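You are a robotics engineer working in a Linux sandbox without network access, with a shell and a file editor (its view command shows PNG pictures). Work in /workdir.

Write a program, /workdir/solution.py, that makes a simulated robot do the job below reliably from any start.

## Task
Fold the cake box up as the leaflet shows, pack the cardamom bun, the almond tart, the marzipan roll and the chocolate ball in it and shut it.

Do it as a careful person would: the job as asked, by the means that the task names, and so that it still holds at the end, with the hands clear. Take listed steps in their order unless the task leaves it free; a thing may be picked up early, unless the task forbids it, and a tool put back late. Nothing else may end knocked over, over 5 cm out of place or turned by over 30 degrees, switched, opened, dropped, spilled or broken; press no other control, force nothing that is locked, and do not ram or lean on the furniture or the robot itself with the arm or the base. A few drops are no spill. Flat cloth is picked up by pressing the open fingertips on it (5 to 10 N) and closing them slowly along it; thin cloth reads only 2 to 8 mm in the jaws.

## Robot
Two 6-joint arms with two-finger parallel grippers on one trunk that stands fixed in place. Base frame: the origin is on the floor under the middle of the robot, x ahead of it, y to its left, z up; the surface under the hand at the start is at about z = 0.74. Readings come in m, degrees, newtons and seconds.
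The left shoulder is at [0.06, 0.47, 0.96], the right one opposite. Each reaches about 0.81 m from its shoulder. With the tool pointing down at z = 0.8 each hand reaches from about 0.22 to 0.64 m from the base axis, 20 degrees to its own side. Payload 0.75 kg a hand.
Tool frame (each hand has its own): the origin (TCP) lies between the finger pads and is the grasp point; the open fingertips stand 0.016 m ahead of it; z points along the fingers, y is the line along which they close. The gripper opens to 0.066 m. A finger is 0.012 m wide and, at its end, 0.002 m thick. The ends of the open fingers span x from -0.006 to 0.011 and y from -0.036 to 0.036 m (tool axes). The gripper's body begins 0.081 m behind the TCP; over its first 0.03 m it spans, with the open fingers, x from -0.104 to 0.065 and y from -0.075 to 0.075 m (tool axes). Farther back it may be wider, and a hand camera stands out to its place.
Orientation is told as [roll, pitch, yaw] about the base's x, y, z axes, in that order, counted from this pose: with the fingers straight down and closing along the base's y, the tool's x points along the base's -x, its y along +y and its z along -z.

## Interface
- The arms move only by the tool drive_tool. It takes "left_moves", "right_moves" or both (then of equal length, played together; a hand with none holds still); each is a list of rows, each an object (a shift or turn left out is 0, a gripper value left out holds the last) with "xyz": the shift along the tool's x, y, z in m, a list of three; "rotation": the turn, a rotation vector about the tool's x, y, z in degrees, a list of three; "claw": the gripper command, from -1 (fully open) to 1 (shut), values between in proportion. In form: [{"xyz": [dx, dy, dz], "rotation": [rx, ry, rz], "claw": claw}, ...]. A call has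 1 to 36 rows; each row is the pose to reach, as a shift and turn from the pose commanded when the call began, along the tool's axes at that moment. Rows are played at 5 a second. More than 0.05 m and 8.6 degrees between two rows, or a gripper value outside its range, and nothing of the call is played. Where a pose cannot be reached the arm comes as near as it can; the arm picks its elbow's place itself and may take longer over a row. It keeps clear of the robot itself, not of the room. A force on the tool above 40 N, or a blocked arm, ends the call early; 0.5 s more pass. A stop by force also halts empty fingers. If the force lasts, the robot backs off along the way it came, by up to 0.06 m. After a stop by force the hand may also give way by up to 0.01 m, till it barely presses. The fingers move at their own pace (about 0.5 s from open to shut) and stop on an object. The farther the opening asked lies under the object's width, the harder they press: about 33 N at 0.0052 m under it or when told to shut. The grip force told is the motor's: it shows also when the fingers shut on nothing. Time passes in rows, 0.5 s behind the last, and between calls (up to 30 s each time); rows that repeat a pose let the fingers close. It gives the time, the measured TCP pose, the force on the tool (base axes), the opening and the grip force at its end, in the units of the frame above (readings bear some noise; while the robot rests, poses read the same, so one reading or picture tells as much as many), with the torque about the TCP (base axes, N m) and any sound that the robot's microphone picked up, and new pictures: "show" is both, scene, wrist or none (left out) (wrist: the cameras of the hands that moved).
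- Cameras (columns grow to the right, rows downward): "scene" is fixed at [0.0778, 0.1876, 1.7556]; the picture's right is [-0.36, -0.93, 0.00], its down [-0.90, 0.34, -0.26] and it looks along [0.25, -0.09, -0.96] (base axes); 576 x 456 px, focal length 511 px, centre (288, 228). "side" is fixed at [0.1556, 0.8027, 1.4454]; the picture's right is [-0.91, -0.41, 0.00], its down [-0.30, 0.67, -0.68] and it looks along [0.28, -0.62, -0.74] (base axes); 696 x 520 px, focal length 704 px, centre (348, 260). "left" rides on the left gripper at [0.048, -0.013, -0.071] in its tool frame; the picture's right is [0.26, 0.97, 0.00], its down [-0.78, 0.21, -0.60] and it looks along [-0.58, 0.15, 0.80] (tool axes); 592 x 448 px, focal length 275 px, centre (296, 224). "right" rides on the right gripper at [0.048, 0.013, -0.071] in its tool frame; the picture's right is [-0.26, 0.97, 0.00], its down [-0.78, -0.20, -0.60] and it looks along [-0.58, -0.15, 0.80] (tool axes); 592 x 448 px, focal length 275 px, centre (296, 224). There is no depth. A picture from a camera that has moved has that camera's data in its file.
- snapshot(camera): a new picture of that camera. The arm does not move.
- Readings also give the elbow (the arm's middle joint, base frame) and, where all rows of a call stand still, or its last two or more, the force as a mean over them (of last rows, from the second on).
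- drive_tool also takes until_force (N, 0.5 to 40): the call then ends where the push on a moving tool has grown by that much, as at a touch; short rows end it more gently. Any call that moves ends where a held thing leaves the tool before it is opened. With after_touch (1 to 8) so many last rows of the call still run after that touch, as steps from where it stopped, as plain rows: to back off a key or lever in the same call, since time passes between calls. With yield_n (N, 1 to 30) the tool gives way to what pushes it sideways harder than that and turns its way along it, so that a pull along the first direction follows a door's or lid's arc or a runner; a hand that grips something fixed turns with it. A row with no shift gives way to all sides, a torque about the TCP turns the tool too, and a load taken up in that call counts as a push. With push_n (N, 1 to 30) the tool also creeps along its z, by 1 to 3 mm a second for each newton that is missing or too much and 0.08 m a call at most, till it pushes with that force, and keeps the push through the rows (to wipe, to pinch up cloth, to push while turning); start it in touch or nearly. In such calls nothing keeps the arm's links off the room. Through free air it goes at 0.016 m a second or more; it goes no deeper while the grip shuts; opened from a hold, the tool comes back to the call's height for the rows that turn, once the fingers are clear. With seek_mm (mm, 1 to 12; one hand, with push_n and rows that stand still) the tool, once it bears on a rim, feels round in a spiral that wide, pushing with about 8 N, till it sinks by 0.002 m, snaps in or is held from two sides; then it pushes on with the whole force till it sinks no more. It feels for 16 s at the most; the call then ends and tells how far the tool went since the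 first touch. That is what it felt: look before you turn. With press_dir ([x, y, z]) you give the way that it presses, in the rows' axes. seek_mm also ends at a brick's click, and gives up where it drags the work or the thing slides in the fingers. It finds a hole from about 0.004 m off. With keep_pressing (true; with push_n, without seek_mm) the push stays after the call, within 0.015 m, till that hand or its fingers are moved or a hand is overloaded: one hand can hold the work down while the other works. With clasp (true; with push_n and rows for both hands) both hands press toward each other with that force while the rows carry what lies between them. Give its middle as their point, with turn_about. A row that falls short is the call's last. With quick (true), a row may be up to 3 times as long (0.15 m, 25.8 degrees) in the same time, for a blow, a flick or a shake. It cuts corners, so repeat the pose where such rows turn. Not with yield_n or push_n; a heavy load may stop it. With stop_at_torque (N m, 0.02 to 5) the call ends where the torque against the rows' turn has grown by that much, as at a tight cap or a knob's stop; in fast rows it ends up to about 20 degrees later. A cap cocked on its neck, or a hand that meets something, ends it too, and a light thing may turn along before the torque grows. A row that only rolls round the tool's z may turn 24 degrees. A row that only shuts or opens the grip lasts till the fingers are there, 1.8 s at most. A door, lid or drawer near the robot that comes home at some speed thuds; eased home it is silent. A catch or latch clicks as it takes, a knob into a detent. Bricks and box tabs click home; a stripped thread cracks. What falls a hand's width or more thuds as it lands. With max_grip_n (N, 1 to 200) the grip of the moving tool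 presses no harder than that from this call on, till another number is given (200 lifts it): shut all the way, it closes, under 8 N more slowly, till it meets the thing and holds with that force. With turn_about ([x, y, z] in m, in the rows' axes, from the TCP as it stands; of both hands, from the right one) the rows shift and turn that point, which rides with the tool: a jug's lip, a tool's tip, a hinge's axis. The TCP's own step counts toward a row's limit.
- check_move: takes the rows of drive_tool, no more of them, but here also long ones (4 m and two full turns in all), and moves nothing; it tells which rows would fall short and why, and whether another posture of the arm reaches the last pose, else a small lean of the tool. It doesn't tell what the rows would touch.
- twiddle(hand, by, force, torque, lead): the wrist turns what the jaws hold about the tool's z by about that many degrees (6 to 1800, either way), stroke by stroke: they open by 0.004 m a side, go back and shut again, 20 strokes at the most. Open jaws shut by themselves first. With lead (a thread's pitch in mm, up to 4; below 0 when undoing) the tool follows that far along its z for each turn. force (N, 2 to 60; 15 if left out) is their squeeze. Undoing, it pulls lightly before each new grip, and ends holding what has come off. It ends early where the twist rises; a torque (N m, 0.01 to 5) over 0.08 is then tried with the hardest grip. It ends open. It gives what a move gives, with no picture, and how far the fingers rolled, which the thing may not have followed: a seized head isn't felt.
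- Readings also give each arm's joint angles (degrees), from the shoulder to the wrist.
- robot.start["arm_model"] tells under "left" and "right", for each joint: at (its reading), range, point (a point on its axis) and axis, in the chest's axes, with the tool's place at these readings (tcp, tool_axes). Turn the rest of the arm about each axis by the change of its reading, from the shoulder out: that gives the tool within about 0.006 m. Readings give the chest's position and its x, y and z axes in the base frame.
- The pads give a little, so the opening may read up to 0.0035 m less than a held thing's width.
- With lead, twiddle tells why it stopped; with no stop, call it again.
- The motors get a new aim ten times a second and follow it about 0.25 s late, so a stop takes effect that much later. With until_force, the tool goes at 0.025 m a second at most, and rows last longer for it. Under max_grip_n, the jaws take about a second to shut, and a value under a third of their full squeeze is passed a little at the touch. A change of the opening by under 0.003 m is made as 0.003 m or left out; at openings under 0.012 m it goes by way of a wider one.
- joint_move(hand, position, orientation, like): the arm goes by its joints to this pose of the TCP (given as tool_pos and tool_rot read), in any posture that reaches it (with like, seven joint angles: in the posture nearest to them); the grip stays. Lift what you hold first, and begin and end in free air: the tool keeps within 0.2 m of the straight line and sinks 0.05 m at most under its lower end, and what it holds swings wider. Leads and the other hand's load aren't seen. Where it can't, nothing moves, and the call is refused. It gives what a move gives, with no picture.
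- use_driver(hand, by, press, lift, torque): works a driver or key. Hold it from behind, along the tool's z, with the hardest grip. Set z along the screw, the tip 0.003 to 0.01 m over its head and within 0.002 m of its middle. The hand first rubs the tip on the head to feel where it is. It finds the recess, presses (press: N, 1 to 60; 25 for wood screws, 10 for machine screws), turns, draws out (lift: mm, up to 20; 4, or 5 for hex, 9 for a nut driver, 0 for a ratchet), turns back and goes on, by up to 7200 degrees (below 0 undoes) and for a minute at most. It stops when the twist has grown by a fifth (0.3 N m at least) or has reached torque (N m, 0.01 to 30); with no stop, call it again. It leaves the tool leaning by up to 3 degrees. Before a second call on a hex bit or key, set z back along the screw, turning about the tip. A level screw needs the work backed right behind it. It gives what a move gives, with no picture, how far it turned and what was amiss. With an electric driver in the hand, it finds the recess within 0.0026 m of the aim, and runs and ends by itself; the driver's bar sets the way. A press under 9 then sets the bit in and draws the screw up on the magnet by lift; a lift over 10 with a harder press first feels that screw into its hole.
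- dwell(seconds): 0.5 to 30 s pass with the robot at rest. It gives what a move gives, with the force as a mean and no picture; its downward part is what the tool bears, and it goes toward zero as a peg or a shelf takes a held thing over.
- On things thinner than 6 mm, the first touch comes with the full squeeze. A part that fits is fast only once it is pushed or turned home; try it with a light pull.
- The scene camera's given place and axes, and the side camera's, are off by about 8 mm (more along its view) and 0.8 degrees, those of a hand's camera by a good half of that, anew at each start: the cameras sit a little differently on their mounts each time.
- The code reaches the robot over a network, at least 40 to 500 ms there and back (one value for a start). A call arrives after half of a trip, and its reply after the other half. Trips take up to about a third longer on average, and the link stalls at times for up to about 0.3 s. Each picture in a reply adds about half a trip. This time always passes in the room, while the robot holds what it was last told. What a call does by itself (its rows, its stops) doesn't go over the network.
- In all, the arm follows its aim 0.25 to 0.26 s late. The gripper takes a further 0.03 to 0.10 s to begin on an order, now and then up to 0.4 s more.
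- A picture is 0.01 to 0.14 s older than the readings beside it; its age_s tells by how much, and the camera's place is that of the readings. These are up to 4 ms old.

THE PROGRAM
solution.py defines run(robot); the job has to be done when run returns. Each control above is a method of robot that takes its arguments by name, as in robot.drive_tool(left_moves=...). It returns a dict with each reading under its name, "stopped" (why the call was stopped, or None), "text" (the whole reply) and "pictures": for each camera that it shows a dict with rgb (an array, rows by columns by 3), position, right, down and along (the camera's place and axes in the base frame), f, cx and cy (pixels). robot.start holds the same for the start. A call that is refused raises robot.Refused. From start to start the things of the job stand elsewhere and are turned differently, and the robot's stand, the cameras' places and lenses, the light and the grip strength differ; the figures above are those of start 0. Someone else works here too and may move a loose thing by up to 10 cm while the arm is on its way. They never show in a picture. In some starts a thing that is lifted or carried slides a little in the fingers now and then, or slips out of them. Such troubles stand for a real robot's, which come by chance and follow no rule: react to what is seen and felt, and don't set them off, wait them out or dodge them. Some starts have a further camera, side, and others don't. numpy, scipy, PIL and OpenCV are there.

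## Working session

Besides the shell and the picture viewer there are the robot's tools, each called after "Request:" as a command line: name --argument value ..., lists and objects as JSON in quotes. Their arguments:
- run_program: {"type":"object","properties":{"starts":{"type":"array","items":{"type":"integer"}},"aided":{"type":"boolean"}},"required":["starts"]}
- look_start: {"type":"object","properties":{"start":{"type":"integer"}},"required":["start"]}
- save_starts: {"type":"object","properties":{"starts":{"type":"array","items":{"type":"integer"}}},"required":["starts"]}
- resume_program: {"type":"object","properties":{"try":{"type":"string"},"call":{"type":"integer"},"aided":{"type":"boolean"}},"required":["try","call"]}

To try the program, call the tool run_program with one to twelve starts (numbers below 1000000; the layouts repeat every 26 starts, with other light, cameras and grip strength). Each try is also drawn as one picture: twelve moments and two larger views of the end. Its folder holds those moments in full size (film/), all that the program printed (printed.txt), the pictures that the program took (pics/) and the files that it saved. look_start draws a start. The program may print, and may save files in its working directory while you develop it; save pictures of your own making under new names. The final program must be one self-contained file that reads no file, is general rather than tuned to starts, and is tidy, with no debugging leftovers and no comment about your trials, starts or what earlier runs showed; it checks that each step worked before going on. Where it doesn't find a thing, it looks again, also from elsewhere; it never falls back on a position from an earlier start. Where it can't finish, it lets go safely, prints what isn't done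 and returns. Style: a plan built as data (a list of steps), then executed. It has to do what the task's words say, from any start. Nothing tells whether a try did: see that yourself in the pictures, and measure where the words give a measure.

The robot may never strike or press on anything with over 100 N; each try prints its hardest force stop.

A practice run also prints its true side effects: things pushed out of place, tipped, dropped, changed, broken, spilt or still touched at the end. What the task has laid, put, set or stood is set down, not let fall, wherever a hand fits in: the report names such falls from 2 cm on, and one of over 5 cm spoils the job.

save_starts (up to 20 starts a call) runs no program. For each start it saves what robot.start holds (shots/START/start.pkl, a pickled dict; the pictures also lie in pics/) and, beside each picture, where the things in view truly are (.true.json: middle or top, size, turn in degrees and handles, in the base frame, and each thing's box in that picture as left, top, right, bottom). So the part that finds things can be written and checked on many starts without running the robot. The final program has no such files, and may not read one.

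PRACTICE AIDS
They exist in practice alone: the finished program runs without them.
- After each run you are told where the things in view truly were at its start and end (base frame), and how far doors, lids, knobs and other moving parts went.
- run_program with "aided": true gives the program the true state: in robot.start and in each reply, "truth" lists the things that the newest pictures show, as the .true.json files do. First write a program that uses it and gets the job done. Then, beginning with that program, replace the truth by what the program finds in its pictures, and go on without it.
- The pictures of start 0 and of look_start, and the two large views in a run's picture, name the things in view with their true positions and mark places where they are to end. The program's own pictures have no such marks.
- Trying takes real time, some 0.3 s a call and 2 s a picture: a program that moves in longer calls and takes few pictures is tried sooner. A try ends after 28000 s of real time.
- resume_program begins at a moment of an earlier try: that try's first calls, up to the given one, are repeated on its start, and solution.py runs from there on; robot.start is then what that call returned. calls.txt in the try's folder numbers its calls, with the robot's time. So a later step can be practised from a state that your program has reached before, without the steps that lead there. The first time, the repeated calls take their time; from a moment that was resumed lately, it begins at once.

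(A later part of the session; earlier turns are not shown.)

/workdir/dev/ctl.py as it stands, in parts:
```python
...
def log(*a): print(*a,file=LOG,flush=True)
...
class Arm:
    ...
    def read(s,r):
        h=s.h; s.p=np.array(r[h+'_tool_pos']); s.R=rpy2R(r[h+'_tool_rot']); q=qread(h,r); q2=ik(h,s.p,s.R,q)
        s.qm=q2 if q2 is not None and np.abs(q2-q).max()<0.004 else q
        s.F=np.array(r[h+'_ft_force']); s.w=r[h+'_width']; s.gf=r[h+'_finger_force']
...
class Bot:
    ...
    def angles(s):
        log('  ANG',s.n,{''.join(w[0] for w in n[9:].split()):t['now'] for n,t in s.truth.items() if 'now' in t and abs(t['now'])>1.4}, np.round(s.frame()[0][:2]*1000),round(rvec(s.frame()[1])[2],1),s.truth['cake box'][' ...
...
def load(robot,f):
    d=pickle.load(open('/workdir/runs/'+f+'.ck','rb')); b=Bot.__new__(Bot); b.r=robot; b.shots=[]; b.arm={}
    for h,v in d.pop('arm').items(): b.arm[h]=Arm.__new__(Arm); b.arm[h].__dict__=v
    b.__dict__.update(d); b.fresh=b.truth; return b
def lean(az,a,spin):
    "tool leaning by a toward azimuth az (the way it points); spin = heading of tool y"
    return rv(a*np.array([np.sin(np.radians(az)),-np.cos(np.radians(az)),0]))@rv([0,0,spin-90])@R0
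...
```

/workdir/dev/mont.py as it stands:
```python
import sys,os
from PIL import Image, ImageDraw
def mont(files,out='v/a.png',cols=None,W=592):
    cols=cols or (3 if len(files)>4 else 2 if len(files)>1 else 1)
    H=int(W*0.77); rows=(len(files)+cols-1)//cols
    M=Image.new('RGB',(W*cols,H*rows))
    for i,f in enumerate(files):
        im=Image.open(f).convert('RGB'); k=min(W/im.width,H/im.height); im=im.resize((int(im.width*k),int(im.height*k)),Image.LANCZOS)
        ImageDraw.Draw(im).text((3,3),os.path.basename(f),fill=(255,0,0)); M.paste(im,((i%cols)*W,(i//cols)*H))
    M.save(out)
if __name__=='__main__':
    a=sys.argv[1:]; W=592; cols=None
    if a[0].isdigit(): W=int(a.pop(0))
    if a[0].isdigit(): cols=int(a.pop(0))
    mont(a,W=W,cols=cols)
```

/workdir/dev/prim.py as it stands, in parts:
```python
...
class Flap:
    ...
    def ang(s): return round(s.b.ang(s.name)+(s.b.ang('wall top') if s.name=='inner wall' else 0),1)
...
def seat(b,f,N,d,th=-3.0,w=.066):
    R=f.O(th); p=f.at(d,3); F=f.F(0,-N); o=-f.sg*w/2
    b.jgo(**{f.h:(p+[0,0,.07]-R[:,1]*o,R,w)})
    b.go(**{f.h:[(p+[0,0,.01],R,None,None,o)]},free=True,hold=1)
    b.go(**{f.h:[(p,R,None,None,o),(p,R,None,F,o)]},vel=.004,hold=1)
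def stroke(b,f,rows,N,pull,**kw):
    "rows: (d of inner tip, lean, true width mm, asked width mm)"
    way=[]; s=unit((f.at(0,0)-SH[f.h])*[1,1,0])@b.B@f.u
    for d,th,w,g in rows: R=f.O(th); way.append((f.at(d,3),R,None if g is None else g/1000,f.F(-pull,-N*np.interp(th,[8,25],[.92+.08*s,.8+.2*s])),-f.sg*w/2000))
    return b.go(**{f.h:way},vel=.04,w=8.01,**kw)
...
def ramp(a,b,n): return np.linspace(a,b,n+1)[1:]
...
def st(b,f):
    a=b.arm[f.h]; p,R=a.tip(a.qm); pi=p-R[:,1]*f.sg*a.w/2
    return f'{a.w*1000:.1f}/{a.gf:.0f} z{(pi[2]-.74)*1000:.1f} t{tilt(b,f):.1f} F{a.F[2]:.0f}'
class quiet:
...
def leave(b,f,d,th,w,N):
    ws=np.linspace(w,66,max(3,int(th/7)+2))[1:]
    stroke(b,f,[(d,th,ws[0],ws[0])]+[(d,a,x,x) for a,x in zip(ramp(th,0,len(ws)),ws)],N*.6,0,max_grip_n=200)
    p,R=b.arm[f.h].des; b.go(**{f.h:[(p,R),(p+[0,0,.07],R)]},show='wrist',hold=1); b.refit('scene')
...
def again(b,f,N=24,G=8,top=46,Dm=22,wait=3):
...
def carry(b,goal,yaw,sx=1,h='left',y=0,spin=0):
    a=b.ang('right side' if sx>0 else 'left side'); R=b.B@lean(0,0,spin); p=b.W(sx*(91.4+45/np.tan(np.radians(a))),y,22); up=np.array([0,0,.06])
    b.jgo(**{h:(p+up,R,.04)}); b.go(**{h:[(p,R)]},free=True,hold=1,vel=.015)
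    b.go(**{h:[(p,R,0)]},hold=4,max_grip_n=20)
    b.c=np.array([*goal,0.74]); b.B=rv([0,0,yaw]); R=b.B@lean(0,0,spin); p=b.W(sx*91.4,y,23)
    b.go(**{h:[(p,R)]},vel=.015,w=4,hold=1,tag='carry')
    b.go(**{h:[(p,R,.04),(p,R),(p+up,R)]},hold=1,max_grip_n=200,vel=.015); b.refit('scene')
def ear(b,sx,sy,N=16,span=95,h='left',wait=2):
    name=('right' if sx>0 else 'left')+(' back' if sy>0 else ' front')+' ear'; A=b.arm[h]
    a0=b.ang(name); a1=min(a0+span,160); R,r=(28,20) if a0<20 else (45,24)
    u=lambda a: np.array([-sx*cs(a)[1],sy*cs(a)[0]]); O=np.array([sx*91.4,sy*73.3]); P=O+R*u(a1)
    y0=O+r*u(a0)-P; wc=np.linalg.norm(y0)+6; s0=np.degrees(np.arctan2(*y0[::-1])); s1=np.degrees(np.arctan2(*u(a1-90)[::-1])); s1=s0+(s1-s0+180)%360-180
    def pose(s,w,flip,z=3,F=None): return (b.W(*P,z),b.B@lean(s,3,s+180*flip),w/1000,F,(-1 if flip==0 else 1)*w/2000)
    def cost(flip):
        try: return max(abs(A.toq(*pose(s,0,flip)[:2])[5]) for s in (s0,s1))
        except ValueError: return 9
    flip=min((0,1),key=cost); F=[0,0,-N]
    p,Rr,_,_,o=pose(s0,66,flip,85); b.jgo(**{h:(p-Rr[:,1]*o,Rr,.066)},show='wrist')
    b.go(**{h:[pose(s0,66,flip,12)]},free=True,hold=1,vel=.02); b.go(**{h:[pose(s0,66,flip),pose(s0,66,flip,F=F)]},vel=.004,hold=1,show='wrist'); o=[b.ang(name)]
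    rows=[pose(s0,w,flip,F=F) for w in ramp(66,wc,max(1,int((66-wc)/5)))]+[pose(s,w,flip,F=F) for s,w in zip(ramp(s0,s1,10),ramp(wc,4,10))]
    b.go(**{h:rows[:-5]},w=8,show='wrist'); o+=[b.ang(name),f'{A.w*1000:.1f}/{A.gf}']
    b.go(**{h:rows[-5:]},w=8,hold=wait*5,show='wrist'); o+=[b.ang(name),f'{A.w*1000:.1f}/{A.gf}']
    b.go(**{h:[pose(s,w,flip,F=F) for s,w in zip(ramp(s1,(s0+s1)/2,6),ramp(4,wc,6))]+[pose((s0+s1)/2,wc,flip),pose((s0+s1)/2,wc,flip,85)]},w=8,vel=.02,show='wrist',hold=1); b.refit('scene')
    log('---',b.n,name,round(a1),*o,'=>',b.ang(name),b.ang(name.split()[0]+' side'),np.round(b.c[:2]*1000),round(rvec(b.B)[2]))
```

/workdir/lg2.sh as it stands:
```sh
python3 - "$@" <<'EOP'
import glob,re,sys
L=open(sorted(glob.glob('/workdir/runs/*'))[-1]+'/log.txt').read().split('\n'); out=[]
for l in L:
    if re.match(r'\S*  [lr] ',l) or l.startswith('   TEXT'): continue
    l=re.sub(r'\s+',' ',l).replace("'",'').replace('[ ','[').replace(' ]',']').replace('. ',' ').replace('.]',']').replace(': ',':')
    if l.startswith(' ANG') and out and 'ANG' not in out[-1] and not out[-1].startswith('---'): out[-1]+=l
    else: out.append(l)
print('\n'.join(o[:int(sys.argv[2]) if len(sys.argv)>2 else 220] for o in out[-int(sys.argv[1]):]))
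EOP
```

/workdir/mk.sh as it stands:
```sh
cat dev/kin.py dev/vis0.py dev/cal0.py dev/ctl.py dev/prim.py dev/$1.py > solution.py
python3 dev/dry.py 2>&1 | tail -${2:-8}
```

```bash
cd /workdir; ./lg2.sh 50 230
```

```text
 ANG 232 {lf:90.8, rlw:75.7} [329 132] 13.3 
--- right side 53.9/10 z2.4 t-2.3 F14 53.2 48.1 0 46.2/11 z2.3 t-2.1 F17 | 11.5/0 z3.0 t17.3 F16 0.0 => 0.0 [318 129]
--- right side 50.4/11 z2.1 t-2.3 F14 1 49.3/10 z2.6 t-2.7 F17 | 16.5/0 z3.0 t17.6 F11 1.0 => 1.8 [310 135]
--- right side 50.7/11 z2.2 t-2.2 F11 2 50.5/10 z2.1 t-2.9 F16 | 50.3/10 z3.2 t18.3 F16 22.9 | 48.0/11 z5.5 t43.6 F25 46.5 => 18.7 [308 132]
--- 10 60.4/8 z2.4 t1.0 F22 18.8 | 59 57.3/7 z3.3 t21.1 F15 44.4 | 55 51.7/8 z4.0 t41.5 F25 69.6 | 51.7/7 z4.2 t41.7 F26 69.8 => 37.8 [303 134]
--- 19 58.3/6 z2.5 t1.0 F21 38.2 | 50 30.7/1 z3.3 t20.5 F12 92.2 | 36 3.7/10 z4.5 t40.8 F16 131.5 | 3.9/10 z4.0 t41.7 F30 133.4 => 76.5 [286 137]
 ANG 341 {rs:76.5, lf:90.8, rlw:75.5} [286 137] 6.9 
 ANG 352 {rs:76.7, lf:90.8, rlw:75.5} [403 200] 0.2 
STOP stopped in row 5 (left hand):the held thing left the tool; the commanded pose is now the measured one
--- left side 50.7/10 z2.7 t-2.1 F10 1 50.7/10 z2.7 t-2.9 F20 | 50.4/11 z2.8 t19.9 F20 22.3 | 5.3/0 z6.1 t30.9 F0 5.3 => 5.3 [406 203]
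--- left side 50.5/10 z2.6 t-2.2 F12 1 50.5/10 z2.4 t-2.9 F22 | 50.4/11 z3.0 t19.7 F20 27.5 | 49.6/10 z3.4 t45.4 F30 53.3 => 21.7 [409 199]
--- 11 59.2/6 z2.7 t0.9 F15 21.6 | 57 55.0/7 z3.0 t22.7 F18 48.2 | 52 49.6/8 z3.4 t43.9 F28 72.3 | 49.6/8 z3.5 t43.9 F30 72.3 => 39.4 [412 198]
STOP stopped in row 3 (left hand):the force on the tool passed its limit at 40 N (the readings are from after the stop); the commanded pose is now the measured one
--- 20 55.9/5 z2.9 t1.0 F14 42.3 | 45 27.1/2 z3.4 t22.3 F12 95.7 | 24 2.2/9 z3.0 t43.2 F22 129.8 | 2.5/10 z3.5 t43.6 F2 129.4 => 72.4 [429 199]
 ANG 436 {rs:75.7, ls:72.4, lf:90.8, rlw:75.5} [429 199] -0.1 
 ANG 447 {rs:76.7, ls:72.1, lf:90.8, rlw:75.4} [405 200] 0.1 
STOP stopped in row 2 (left hand):the force on the tool passed its limit at 46 N (the readings are from after the stop); the commanded pose is now the measured one
--- left lid wing 42.3/12 z2.3 t-2.2 F16 1 42.3/11 z2.1 t-3.2 F24 | 42.1/10 z2.8 t20.6 F23 23.8 | 42.1/11 z2.8 t47.3 F32 50.1 => 21.9 [403 203]
STOP stopped in row 4 (left hand):the force on the tool passed its limit at 40 N (the readings are from after the stop); the commanded pose is now the measured one
STOP stopped in row 4 (left hand):the force on the tool passed its limit at 40 N (the readings are from after the stop); the commanded pose is now the measured one
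--- 13 44.2/2 z3.0 t1.0 F16 9.1 | 38 40.0/7 z4.2 t23.1 F29 31.3 | 27 40.2/7 z4.7 t29.6 F5 37.8 | 40.0/7 z5.3 t40.3 F4 48.8 => 23.3 [428 206]
--- 14 54.3/7 z2.5 t0.7 F15 23.2 | 51 49.8/5 z2.8 t23.0 F19 53.6 | 44 42.8/8 z3.6 t44.7 F27 84.3 | 43.0/7 z3.5 t44.6 F28 85.6 => 47.9 [426 206]
--- 22 46.5/3 z2.7 t0.5 F11 54.7 | 22 18.6/7 z2.9 t22.4 F16 115.0 | 17 7.6/13 z3.6 t44.5 F22 150.8 | 7.6/12 z3.2 t44.8 F28 151.3 => 89.7 [433 205]
 ANG 527 {rs:75.7, ls:71.6, lf:90.7, llw:89.7, rlw:75.2} [433 205] 3.3 
 ANG 538 {rs:76.7, ls:71.4, lf:90.7, llw:89.7, rlw:75.2} [406 204] -0.8 
--- inner wall 57.9/10 z2.5 t-1.8 F12 57.8 57.8 46.5 0 46.5/10 z2.6 t-1.6 F20 | 46.4/10 z4.0 t18.2 F18 21.2 | 0.0/7 z3.2 t42.3 F16 2.3 => 3.3 [409 219]
--- inner wall 60.0/10 z2.5 t-1.7 F11 51.2 0 48.3/11 z2.6 t-1.3 F18 | 48.1/11 z3.4 t18.0 F17 26.1 | 47.5/10 z4.6 t43.9 F25 51.9 => 22.0 [417 230]
--- 7 62.5/7 z2.6 t1.1 F21 23.1 | 62 56.9/7 z3.0 t21.0 F14 51.9 | 60 48.6/7 z4.5 t41.5 F20 80.7 | 48.4/6 z4.3 t41.8 F22 82.3 => 44.1 [419 234]
--- 19 57.8/6 z2.3 t0.6 F23 52.5 | 47 28.3/4 z3.0 t20.2 F13 106.3 | 28 11.7/10 z3.6 t40.8 F21 147.9 | 11.4/9 z3.5 t41.4 F26 148.4 => 83.8 [420 245]
 ANG 622 {rs:76.4, iw:82.4, ls:71.3, rbe:2.0, lf:90.7, llw:89.7, rlw:75.2} [420 245] -8.2 
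STOP stopped in row 12 (left hand):the held thing left the tool; the commanded pose is now the measured one
STOP stopped in row 4 (left hand):the force on the tool passed its limit at 40 N (the readings are from after the stop); the commanded pose is now the measured one
--- 635 right front ear 95 -0.1 47.1 22.8/0.1 87.3 4.2/2.2 => 59.1 80.7 [419 253] -9
STOP stopped in row 5 (left hand):the force on the tool passed its limit at 40 N (the readings are from after the stop); the commanded pose is now the measured one
STOP stopped in row 5 (left hand):the force on the tool passed its limit at 48 N (the readings are from after the stop); the commanded pose is now the measured one
STOP stopped in row 6 (left hand):the force on the tool passed its limit at 48 N (the readings are from after the stop); the commanded pose is now the measured one
--- 648 right front ear 154 8.6 10.1 48.6/0.3 30.5 26.0/0.2 => 32.2 76.7 [435 280] -6
STOP stopped in row 5 (left hand):the force on the tool passed its limit at 40 N (the readings are from after the stop); the commanded pose is now the measured one
STOP stopped in row 5 (left hand):the force on the tool passed its limit at 40 N (the readings are from after the stop); the commanded pose is now the measured one
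STOP stopped in row 13 (left hand):the held thing left the tool; the commanded pose is now the measured one
--- 661 right front ear 127 1.6 16.9 60.6/0.1 107.8 4.5/0.3 => 57.4 76.1 [437 310] -17
--- 674 right back ear 96 1.4 53.9 22.3/0.0 91.9 3.7/0.6 => 49.1 77.0 [436 304] -17
STOP stopped in row 9 (left hand):the held thing left the tool; the commanded pose is now the measured one
--- 687 right back ear 144 43.5 88.4 30.7/0.1 118.2 4.0/0.9 => 62.6 73.6 [456 264] 3
STOP stopped in row 5 (left hand):the force on the tool passed its limit at 44 N (the readings are from after the stop); the commanded pose is now the measured one
--- 700 right back ear 158 56.6 99.0 31.0/0.0 122.0 9.9/20.0 => 69.3 71.8 [488 243] 15
 ANG 700 {rfe:56.6, rs:71.8, iw:79.9, ls:64.8, rbe:69.3, lf:90.4, llw:89.2, rlw:75.0} [488 243] 15.1 
```

```bash
cd /workdir; P=runs/041_start19/pics; ls $P | awk -F_ '$1>=690' | grep png | tr '\n' ' '; python3 dev/mont.py 400 4 $(ls $P/*.png | tail -36 | head -12)
```

```text
690_left.png 692_left.png 694_left.png 696_left.png 697_scene.png 699_left.png 703_left.png 705_left.png 707_left.png 709_left.png 710_scene.png 712_left.png 716_left.png 718_left.png 720_left.png 722_left.png 723_scene.png 725_left.png 729_left.png 731_left.png 733_left.png 735_left.png 736_scene.png 738_left.png 742_left.png 744_left.png 746_left.png 748_left.png 749_scene.png 
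```

View /workdir/v/a.png

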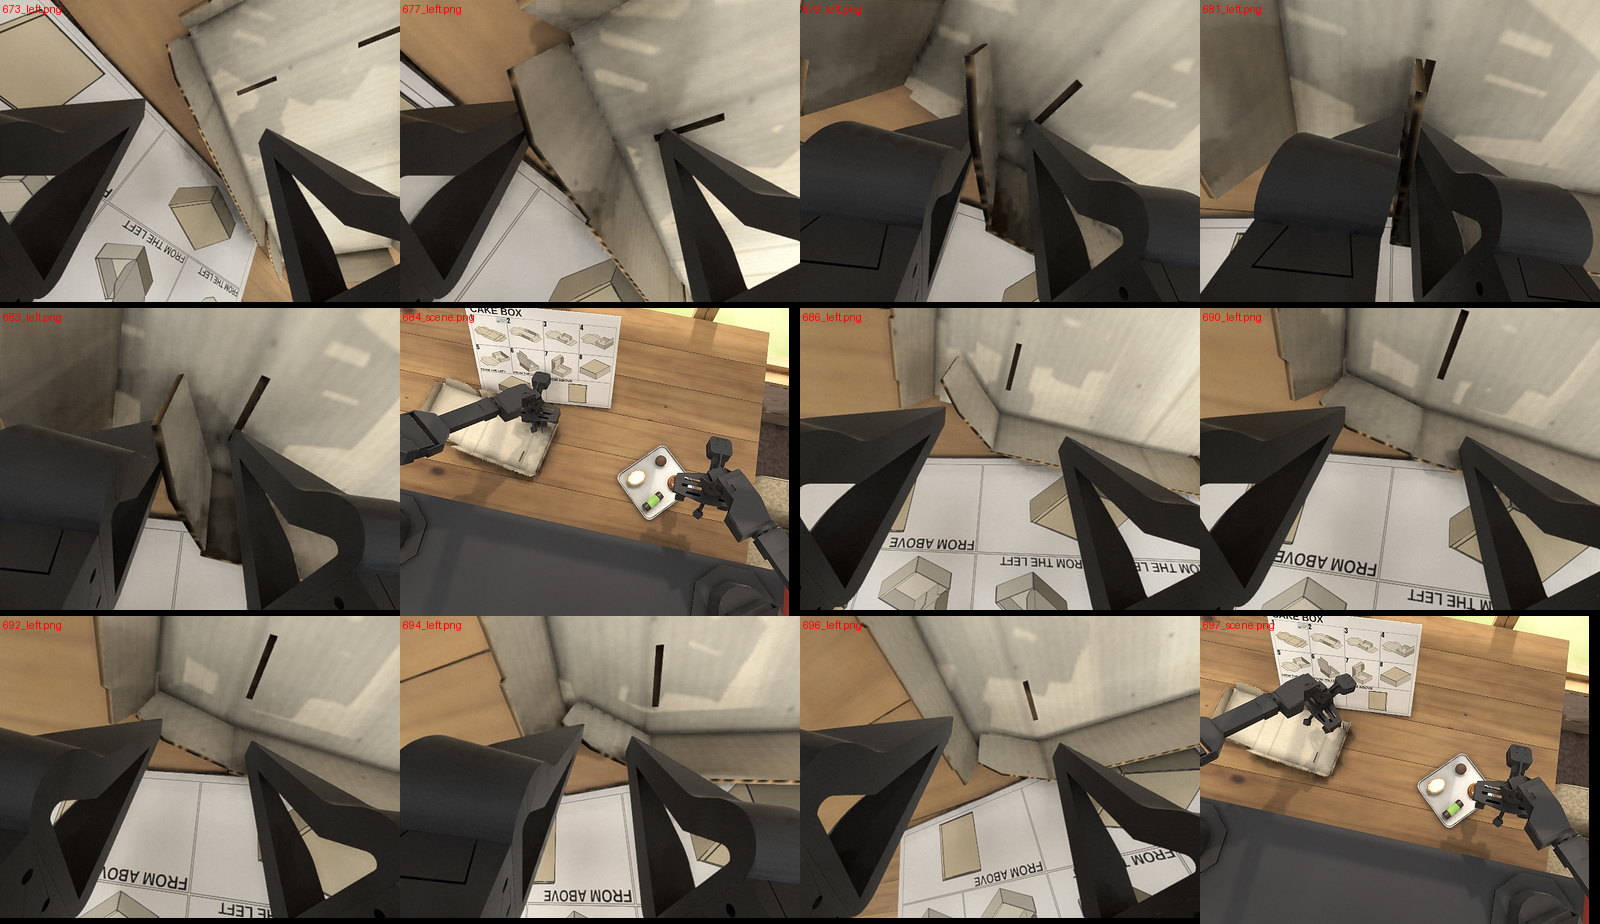

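```bash
cd /workdir
python3 - <<'E'
p=open('dev/prim.py').read()
p=p.replace("def ear(b,sx,sy,N=16,span=95,","def ear(b,sx,sy,N=18,span=100,").replace("b.B@lean(s,3,s+180*flip)","b.B@lean(s,4,s+180*flip)")
p+='''
def FW(b): return Flap(b,'front wall',0,-76.5,-90,61,90)
def front(b,f,N=22,G=12,top=44,d=5):
    A=b.arm[f.h]; seat(b,f,N,d,-1); w=f.L-d
    stroke(b,f,[(d,-1,x,0) for x in ramp(66,w,3)],N,0,hold=5,max_grip_n=G,show='wrist'); o=[st(b,f)]
    for a,c in ((-1,20),(20,top)):
        stroke(b,f,[(d,x,w,None) for x in ramp(a,c,8)],N,0,hold=1,show='wrist'); o+=['|',st(b,f),f.ang()]
    leave(b,f,d,c,A.w*1000,N); log('---',b.n,f.name,*o,'=>',f.ang(),np.round(b.c[:2]*1000))
'''
open('dev/prim.py','w').write(p)
E
cat > dev/e28.py <<'E'
def run(robot):
    b=load(robot,'041_start19/622')
    for sx,sy in ((1,-1),(1,1),(-1,1),(-1,-1)):
      with quiet():
        if np.linalg.norm(b.c[:2]-(.41,.2))>.015: carry(b,(.41,.2),0)
        ear(b,sx,sy)
    with quiet(): carry(b,(.38,.2),0)
    b.angles()
    with quiet(): front(b,FW(b))
    b.angles()
    with quiet(): again(b,FW(b),Dm=4)
    b.angles()
E
./mk.sh e28
```

```text
dry ok 145 s
```

```bash
cd /workdir; ls; ls runs | tail -5; wc -l dev/*.py
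```

```text
dev
geo.py
lg.sh
lg2.sh
mk.sh
pics
rect.py
runs
shots
solution.py
start0
v
037_start19
038_start19
039_start19
040_start19
041_start19
    8 dev/a1.py
   13 dev/a2.py
   18 dev/a3.py
   40 dev/a4.py
   29 dev/a5.py
   61 dev/a6.py
   47 dev/cal0.py
    7 dev/crop.py
  157 dev/ctl.py
   48 dev/dry.py
   14 dev/e1.py
   24 dev/e10.py
    3 dev/e11.py
   10 dev/e12.py
    9 dev/e13.py
   17 dev/e14.py
   14 dev/e15.py
   17 dev/e16.py
   26 dev/e17.py
    8 dev/e18.py
    9 dev/e19.py
   21 dev/e2.py
   13 dev/e20.py
   13 dev/e21.py
   20 dev/e22.py
   27 dev/e23.py
    6 dev/e24.py
    8 dev/e25.py
   25 dev/e26.py
   10 dev/e27.py
   12 dev/e28.py
   23 dev/e3.py
   15 dev/e4.py
   15 dev/e5.py
   20 dev/e6.py
   19 dev/e7.py
   19 dev/e8.py
   21 dev/e9.py
   37 dev/kin.py
   90 dev/lib0.py
   15 dev/mont.py
  126 dev/prim.py
    7 dev/t1.py
    9 dev/t2.py
   13 dev/t3.py
   68 dev/vis0.py
 1231 total
```

```bash
cd /workdir; cat dev/prim.py; cat dev/e28.py
```

```text
def cs(a): return np.cos(np.radians(a)),np.sin(np.radians(a))
class Flap:
    def __init__(s,b,name,x,y,az,L,spin,h='left'):
        s.b=b; s.h=h; s.name=name; s.H=np.array([x,y,1.5]); s.az=az; s.u=np.r_[cs(az),0]; s.L=L; s.spin=spin; s.sg=1 if cs(az-spin)[0]>0 else -1
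    def ang(s): return round(s.b.ang(s.name)+(s.b.ang('wall top') if s.name=='inner wall' else 0),1)
    def at(s,d,z): return s.b.W(*(s.H+s.u*d+[0,0,z-1.5]))
    def on(s,a,r): c,n=cs(a); return s.at(r*c,1.5+r*n)
    def O(s,a): return s.b.B@lean(s.az,a,s.spin)
    def F(s,d,z): return s.b.B@(s.u*d+[0,0,z])
def drag(b,goal,yaw,N=20,h='left',pt=(20,0),spin=0):
    W=b.W; R=b.B@lean(0,0,spin); p=W(*pt,3); F=np.array([0,0,-N])
    b.jgo(**{h:(p+[0,0,.08],R,0.066)}); b.go(**{h:[(p+[0,0,.01],R)]},free=True,hold=1)
    b.go(**{h:[(p,R),(p,R,None,F)]},vel=.004,hold=1)
    b.c=np.array([*goal,0.74]); b.B=rv([0,0,yaw]); R1=b.B@lean(0,0,spin); p1=W(*pt,3); u=unit(p1-p)*N*.21
    b.go(**{h:[(p,R,None,F+u),(p1,R1,None,F+u)]},vel=.012,w=3,hold=3,tag='drag')
    b.go(**{h:[(p1,R1,None,F),(p1,R1),(p1+[0,0,.09],R1)]},hold=1); b.refit('scene')
def seat(b,f,N,d,th=-3.0,w=.066):
    R=f.O(th); p=f.at(d,3); F=f.F(0,-N); o=-f.sg*w/2
    b.jgo(**{f.h:(p+[0,0,.07]-R[:,1]*o,R,w)})
    b.go(**{f.h:[(p+[0,0,.01],R,None,None,o)]},free=True,hold=1)
    b.go(**{f.h:[(p,R,None,None,o),(p,R,None,F,o)]},vel=.004,hold=1)
def stroke(b,f,rows,N,pull,**kw):
    "rows: (d of inner tip, lean, true width mm, asked width mm)"
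    way=[]; s=unit((f.at(0,0)-SH[f.h])*[1,1,0])@b.B@f.u
    for d,th,w,g in rows: R=f.O(th); way.append((f.at(d,3),R,None if g is None else g/1000,f.F(-pull,-N*np.interp(th,[8,25],[.92+.08*s,.8+.2*s])),-f.sg*w/2000))
    return b.go(**{f.h:way},vel=.04,w=8.01,**kw)
def IW(b): return Flap(b,'inner wall',0,-129.7,-90,58.3,90)
def LF_(b): return Flap(b,'lid flap',0,273,90,45.3,90)
def RW(b): return Flap(b,'right lid wing',86.3,200,0,46.1,0)
def LW(b): return Flap(b,'left lid wing',-86.3,200,180,46.1,0)
def RS(b): return Flap(b,'right side',91.4,0,0,53.5,0)
def LS(b): return Flap(b,'left side',-91.4,0,180,53.5,0)
def press(b,h,p,R,w,N):
    b.jgo(**{h:(p+[0,0,.07],R,w)}); b.go(**{h:[(p+[0,0,.01],R)]},free=True,hold=1)
    b.go(**{h:[(p,R),(p,R,None,[0,0,-N])]},vel=.004,hold=1,tag='press')
def unpress(b,h,up=.08):
    p,R=b.arm[h].des; b.go(**{h:[(p,R),(p+[0,0,up],R)]},hold=1)
def slide(b,h,goal,yaw,N=12):
    p,R=b.arm[h].des; B=rv([0,0,yaw]); c=np.array([*goal,.74]); p1=c+B@b.B.T@(p-b.c); R1=B@b.B.T@R; F=np.array([0,0,-N]); u=unit(p1-p)*N*.2
    b.go(**{h:[(p,R,None,F+u),(p1,R1,None,F+u),(p1,R1,None,F)]},vel=.012,w=3,hold=2,tag='slide'); b.refit('scene')

def ramp(a,b,n): return np.linspace(a,b,n+1)[1:]
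def tilt(b,f):
    a=b.arm[f.h]; p,R=a.tip(a.qm); return np.degrees(np.arcsin(R[2,1]*f.sg))

def st(b,f):
    a=b.arm[f.h]; p,R=a.tip(a.qm); pi=p-R[:,1]*f.sg*a.w/2
    return f'{a.w*1000:.1f}/{a.gf:.0f} z{(pi[2]-.74)*1000:.1f} t{tilt(b,f):.1f} F{a.F[2]:.0f}'
class quiet:
    def __enter__(s): global log; s.l=log; log=lambda *a:s.l(*a) if a[0] in('STOP','---') else None
    def __exit__(s,*a): global log; log=s.l
def level(b,f,N,d,w,drop):
    want=-np.degrees(drop/(f.L-d)); a0=want; seat(b,f,N,d,a0,w/1000)
    for i in range(4):
        e=want-tilt(b,f)
        if abs(e)<.3: break
        a0+=np.clip(e*1.2,-1.5,1.5); stroke(b,f,[(d,a0,w,None)],N,0,hold=1)
    return a0
def leave(b,f,d,th,w,N):
    ws=np.linspace(w,66,max(3,int(th/7)+2))[1:]
    stroke(b,f,[(d,th,ws[0],ws[0])]+[(d,a,x,x) for a,x in zip(ramp(th,0,len(ws)),ws)],N*.6,0,max_grip_n=200)
    p,R=b.arm[f.h].des; b.go(**{f.h:[(p,R),(p+[0,0,.07],R)]},show='wrist',hold=1); b.refit('scene')
def first(b,f,N=24,G=12,top=48,d=-1):
    A=b.arm[f.h]; L=f.L; w=min(66,L-d+7); w1=L-d
    a0=level(b,f,15,d,w,2.4)
    stroke(b,f,[(d,a0,w,0),(d,a0,(w+w1)/2,0),(d,a0,w1,0)],15,0,hold=5,max_grip_n=G); w=A.w*1000; o=[st(b,f)]
    for n in (12,10,8):
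        if A.w*1000<L-2.2: break
        stroke(b,f,[(d,a0,w,None)],n,0,hold=2); o+=[f'{A.w*1000:.1f}']
    stroke(b,f,[(d,a0-.5,w,None)],N,0,hold=1); a0-=.5
    for i in range(4):
        if tilt(b,f)<-np.degrees(2.5/w1) or A.w*1000<L-5: break
        a0-=.7; stroke(b,f,[(d,a0,w,None)],N,0,hold=1)
    o+=[i,st(b,f)]; w=A.w*1000
    for a,c in ((a0,20),(20,top)):
        stroke(b,f,[(d,x,w,None) for x in ramp(a,c,16 if a<0 else 10)],N,0,hold=1,show='wrist'); o+=['|',st(b,f),f.ang()]
        if A.gf<2: break
    leave(b,f,d,c,A.w*1000,N); log('---',f.name,*o,'=>',f.ang(),np.round(b.c[:2]*1000)); return f.ang()>8
def again(b,f,N=24,G=8,top=46,Dm=22,wait=3):
    A=b.arm[f.h]; L=f.L; rho=f.ang(); D=min(Dm,61-L*cs(rho)[0],rho*.6); D=3 if 'side' in f.name and rho>42 else D; seat(b,f,N,-D,0)
    w=D+L*cs(rho)[0]; stroke(b,f,[(-D,0,x,0) for x in ramp(66,w,3)],N,0,hold=4,max_grip_n=G,show='wrist'); o=[round(D),st(b,f),f.ang()]
    e=np.sqrt(max(0,L*L-(A.w*1000-D+1)**2))
    def wid(t): c,s=cs(t); return D*c+np.sqrt(max(4,L*L-(e+D*s)**2))
    for a,c in ((0,top/2),(top/2,top)):
        stroke(b,f,[(-D,t,wid(t),None) for t in ramp(a,c,8)],N,0,hold=2,show='wrist'); o+=['|',round(wid(c)),st(b,f),f.ang()]
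    stroke(b,f,[(-D,top,A.w*1000,None)],N,0,hold=wait*5,show='wrist'); o+=['|',st(b,f),f.ang()]
    leave(b,f,-D,top,A.w*1000,N); log('---','  ',*o,'=>',f.ang(),np.round(b.c[:2]*1000))
def crease(b,f,goal=68):
    with quiet():
        for i in range(6):
            if f.ang()>8 or first(b,f): break
        for i in range(4):
            if 8<f.ang()<goal: again(b,f,wait=6 if f.ang()>40 else 2)

def carry(b,goal,yaw,sx=1,h='left',y=0,spin=0):
    a=b.ang('right side' if sx>0 else 'left side'); R=b.B@lean(0,0,spin); p=b.W(sx*(91.4+45/np.tan(np.radians(a))),y,22); up=np.array([0,0,.06])
    b.jgo(**{h:(p+up,R,.04)}); b.go(**{h:[(p,R)]},free=True,hold=1,vel=.015)
    b.go(**{h:[(p,R,0)]},hold=4,max_grip_n=20)
    b.c=np.array([*goal,0.74]); b.B=rv([0,0,yaw]); R=b.B@lean(0,0,spin); p=b.W(sx*91.4,y,23)
    b.go(**{h:[(p,R)]},vel=.015,w=4,hold=1,tag='carry')
    b.go(**{h:[(p,R,.04),(p,R),(p+up,R)]},hold=1,max_grip_n=200,vel=.015); b.refit('scene')
def ear(b,sx,sy,N=18,span=100,h='left',wait=2):
    name=('right' if sx>0 else 'left')+(' back' if sy>0 else ' front')+' ear'; A=b.arm[h]
    a0=b.ang(name); a1=min(a0+span,160); R,r=(28,20) if a0<20 else (45,24)
    u=lambda a: np.array([-sx*cs(a)[1],sy*cs(a)[0]]); O=np.array([sx*91.4,sy*73.3]); P=O+R*u(a1)
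    y0=O+r*u(a0)-P; wc=np.linalg.norm(y0)+6; s0=np.degrees(np.arctan2(*y0[::-1])); s1=np.degrees(np.arctan2(*u(a1-90)[::-1])); s1=s0+(s1-s0+180)%360-180
    def pose(s,w,flip,z=3,F=None): return (b.W(*P,z),b.B@lean(s,4,s+180*flip),w/1000,F,(-1 if flip==0 else 1)*w/2000)
    def cost(flip):
        try: return max(abs(A.toq(*pose(s,0,flip)[:2])[5]) for s in (s0,s1))
        except ValueError: return 9
    flip=min((0,1),key=cost); F=[0,0,-N]
    p,Rr,_,_,o=pose(s0,66,flip,85); b.jgo(**{h:(p-Rr[:,1]*o,Rr,.066)},show='wrist')
    b.go(**{h:[pose(s0,66,flip,12)]},free=True,hold=1,vel=.02); b.go(**{h:[pose(s0,66,flip),pose(s0,66,flip,F=F)]},vel=.004,hold=1,show='wrist'); o=[b.ang(name)]
    rows=[pose(s0,w,flip,F=F) for w in ramp(66,wc,max(1,int((66-wc)/5)))]+[pose(s,w,flip,F=F) for s,w in zip(ramp(s0,s1,10),ramp(wc,4,10))]
    b.go(**{h:rows[:-5]},w=8,show='wrist'); o+=[b.ang(name),f'{A.w*1000:.1f}/{A.gf}']
    b.go(**{h:rows[-5:]},w=8,hold=wait*5,show='wrist'); o+=[b.ang(name),f'{A.w*1000:.1f}/{A.gf}']
    b.go(**{h:[pose(s,w,flip,F=F) for s,w in zip(ramp(s1,(s0+s1)/2,6),ramp(4,wc,6))]+[pose((s0+s1)/2,wc,flip),pose((s0+s1)/2,wc,flip,85)]},w=8,vel=.02,show='wrist',hold=1); b.refit('scene')
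    log('---',b.n,name,round(a1),*o,'=>',b.ang(name),b.ang(name.split()[0]+' side'),np.round(b.c[:2]*1000),round(rvec(b.B)[2]))

def FW(b): return Flap(b,'front wall',0,-76.5,-90,61,90)
def front(b,f,N=22,G=12,top=44,d=5):
    A=b.arm[f.h]; seat(b,f,N,d,-1); w=f.L-d
    stroke(b,f,[(d,-1,x,0) for x in ramp(66,w,3)],N,0,hold=5,max_grip_n=G,show='wrist'); o=[st(b,f)]
    for a,c in ((-1,20),(20,top)):
        stroke(b,f,[(d,x,w,None) for x in ramp(a,c,8)],N,0,hold=1,show='wrist'); o+=['|',st(b,f),f.ang()]
    leave(b,f,d,c,A.w*1000,N); log('---',b.n,f.name,*o,'=>',f.ang(),np.round(b.c[:2]*1000))
def run(robot):
    b=load(robot,'041_start19/622')
    for sx,sy in ((1,-1),(1,1),(-1,1),(-1,-1)):
      with quiet():
        if np.linalg.norm(b.c[:2]-(.41,.2))>.015: carry(b,(.41,.2),0)
        ear(b,sx,sy)
    with quiet(): carry(b,(.38,.2),0)
    b.angles()
    with quiet(): front(b,FW(b))
    b.angles()
    with quiet(): again(b,FW(b),Dm=4)
    b.angles()
```

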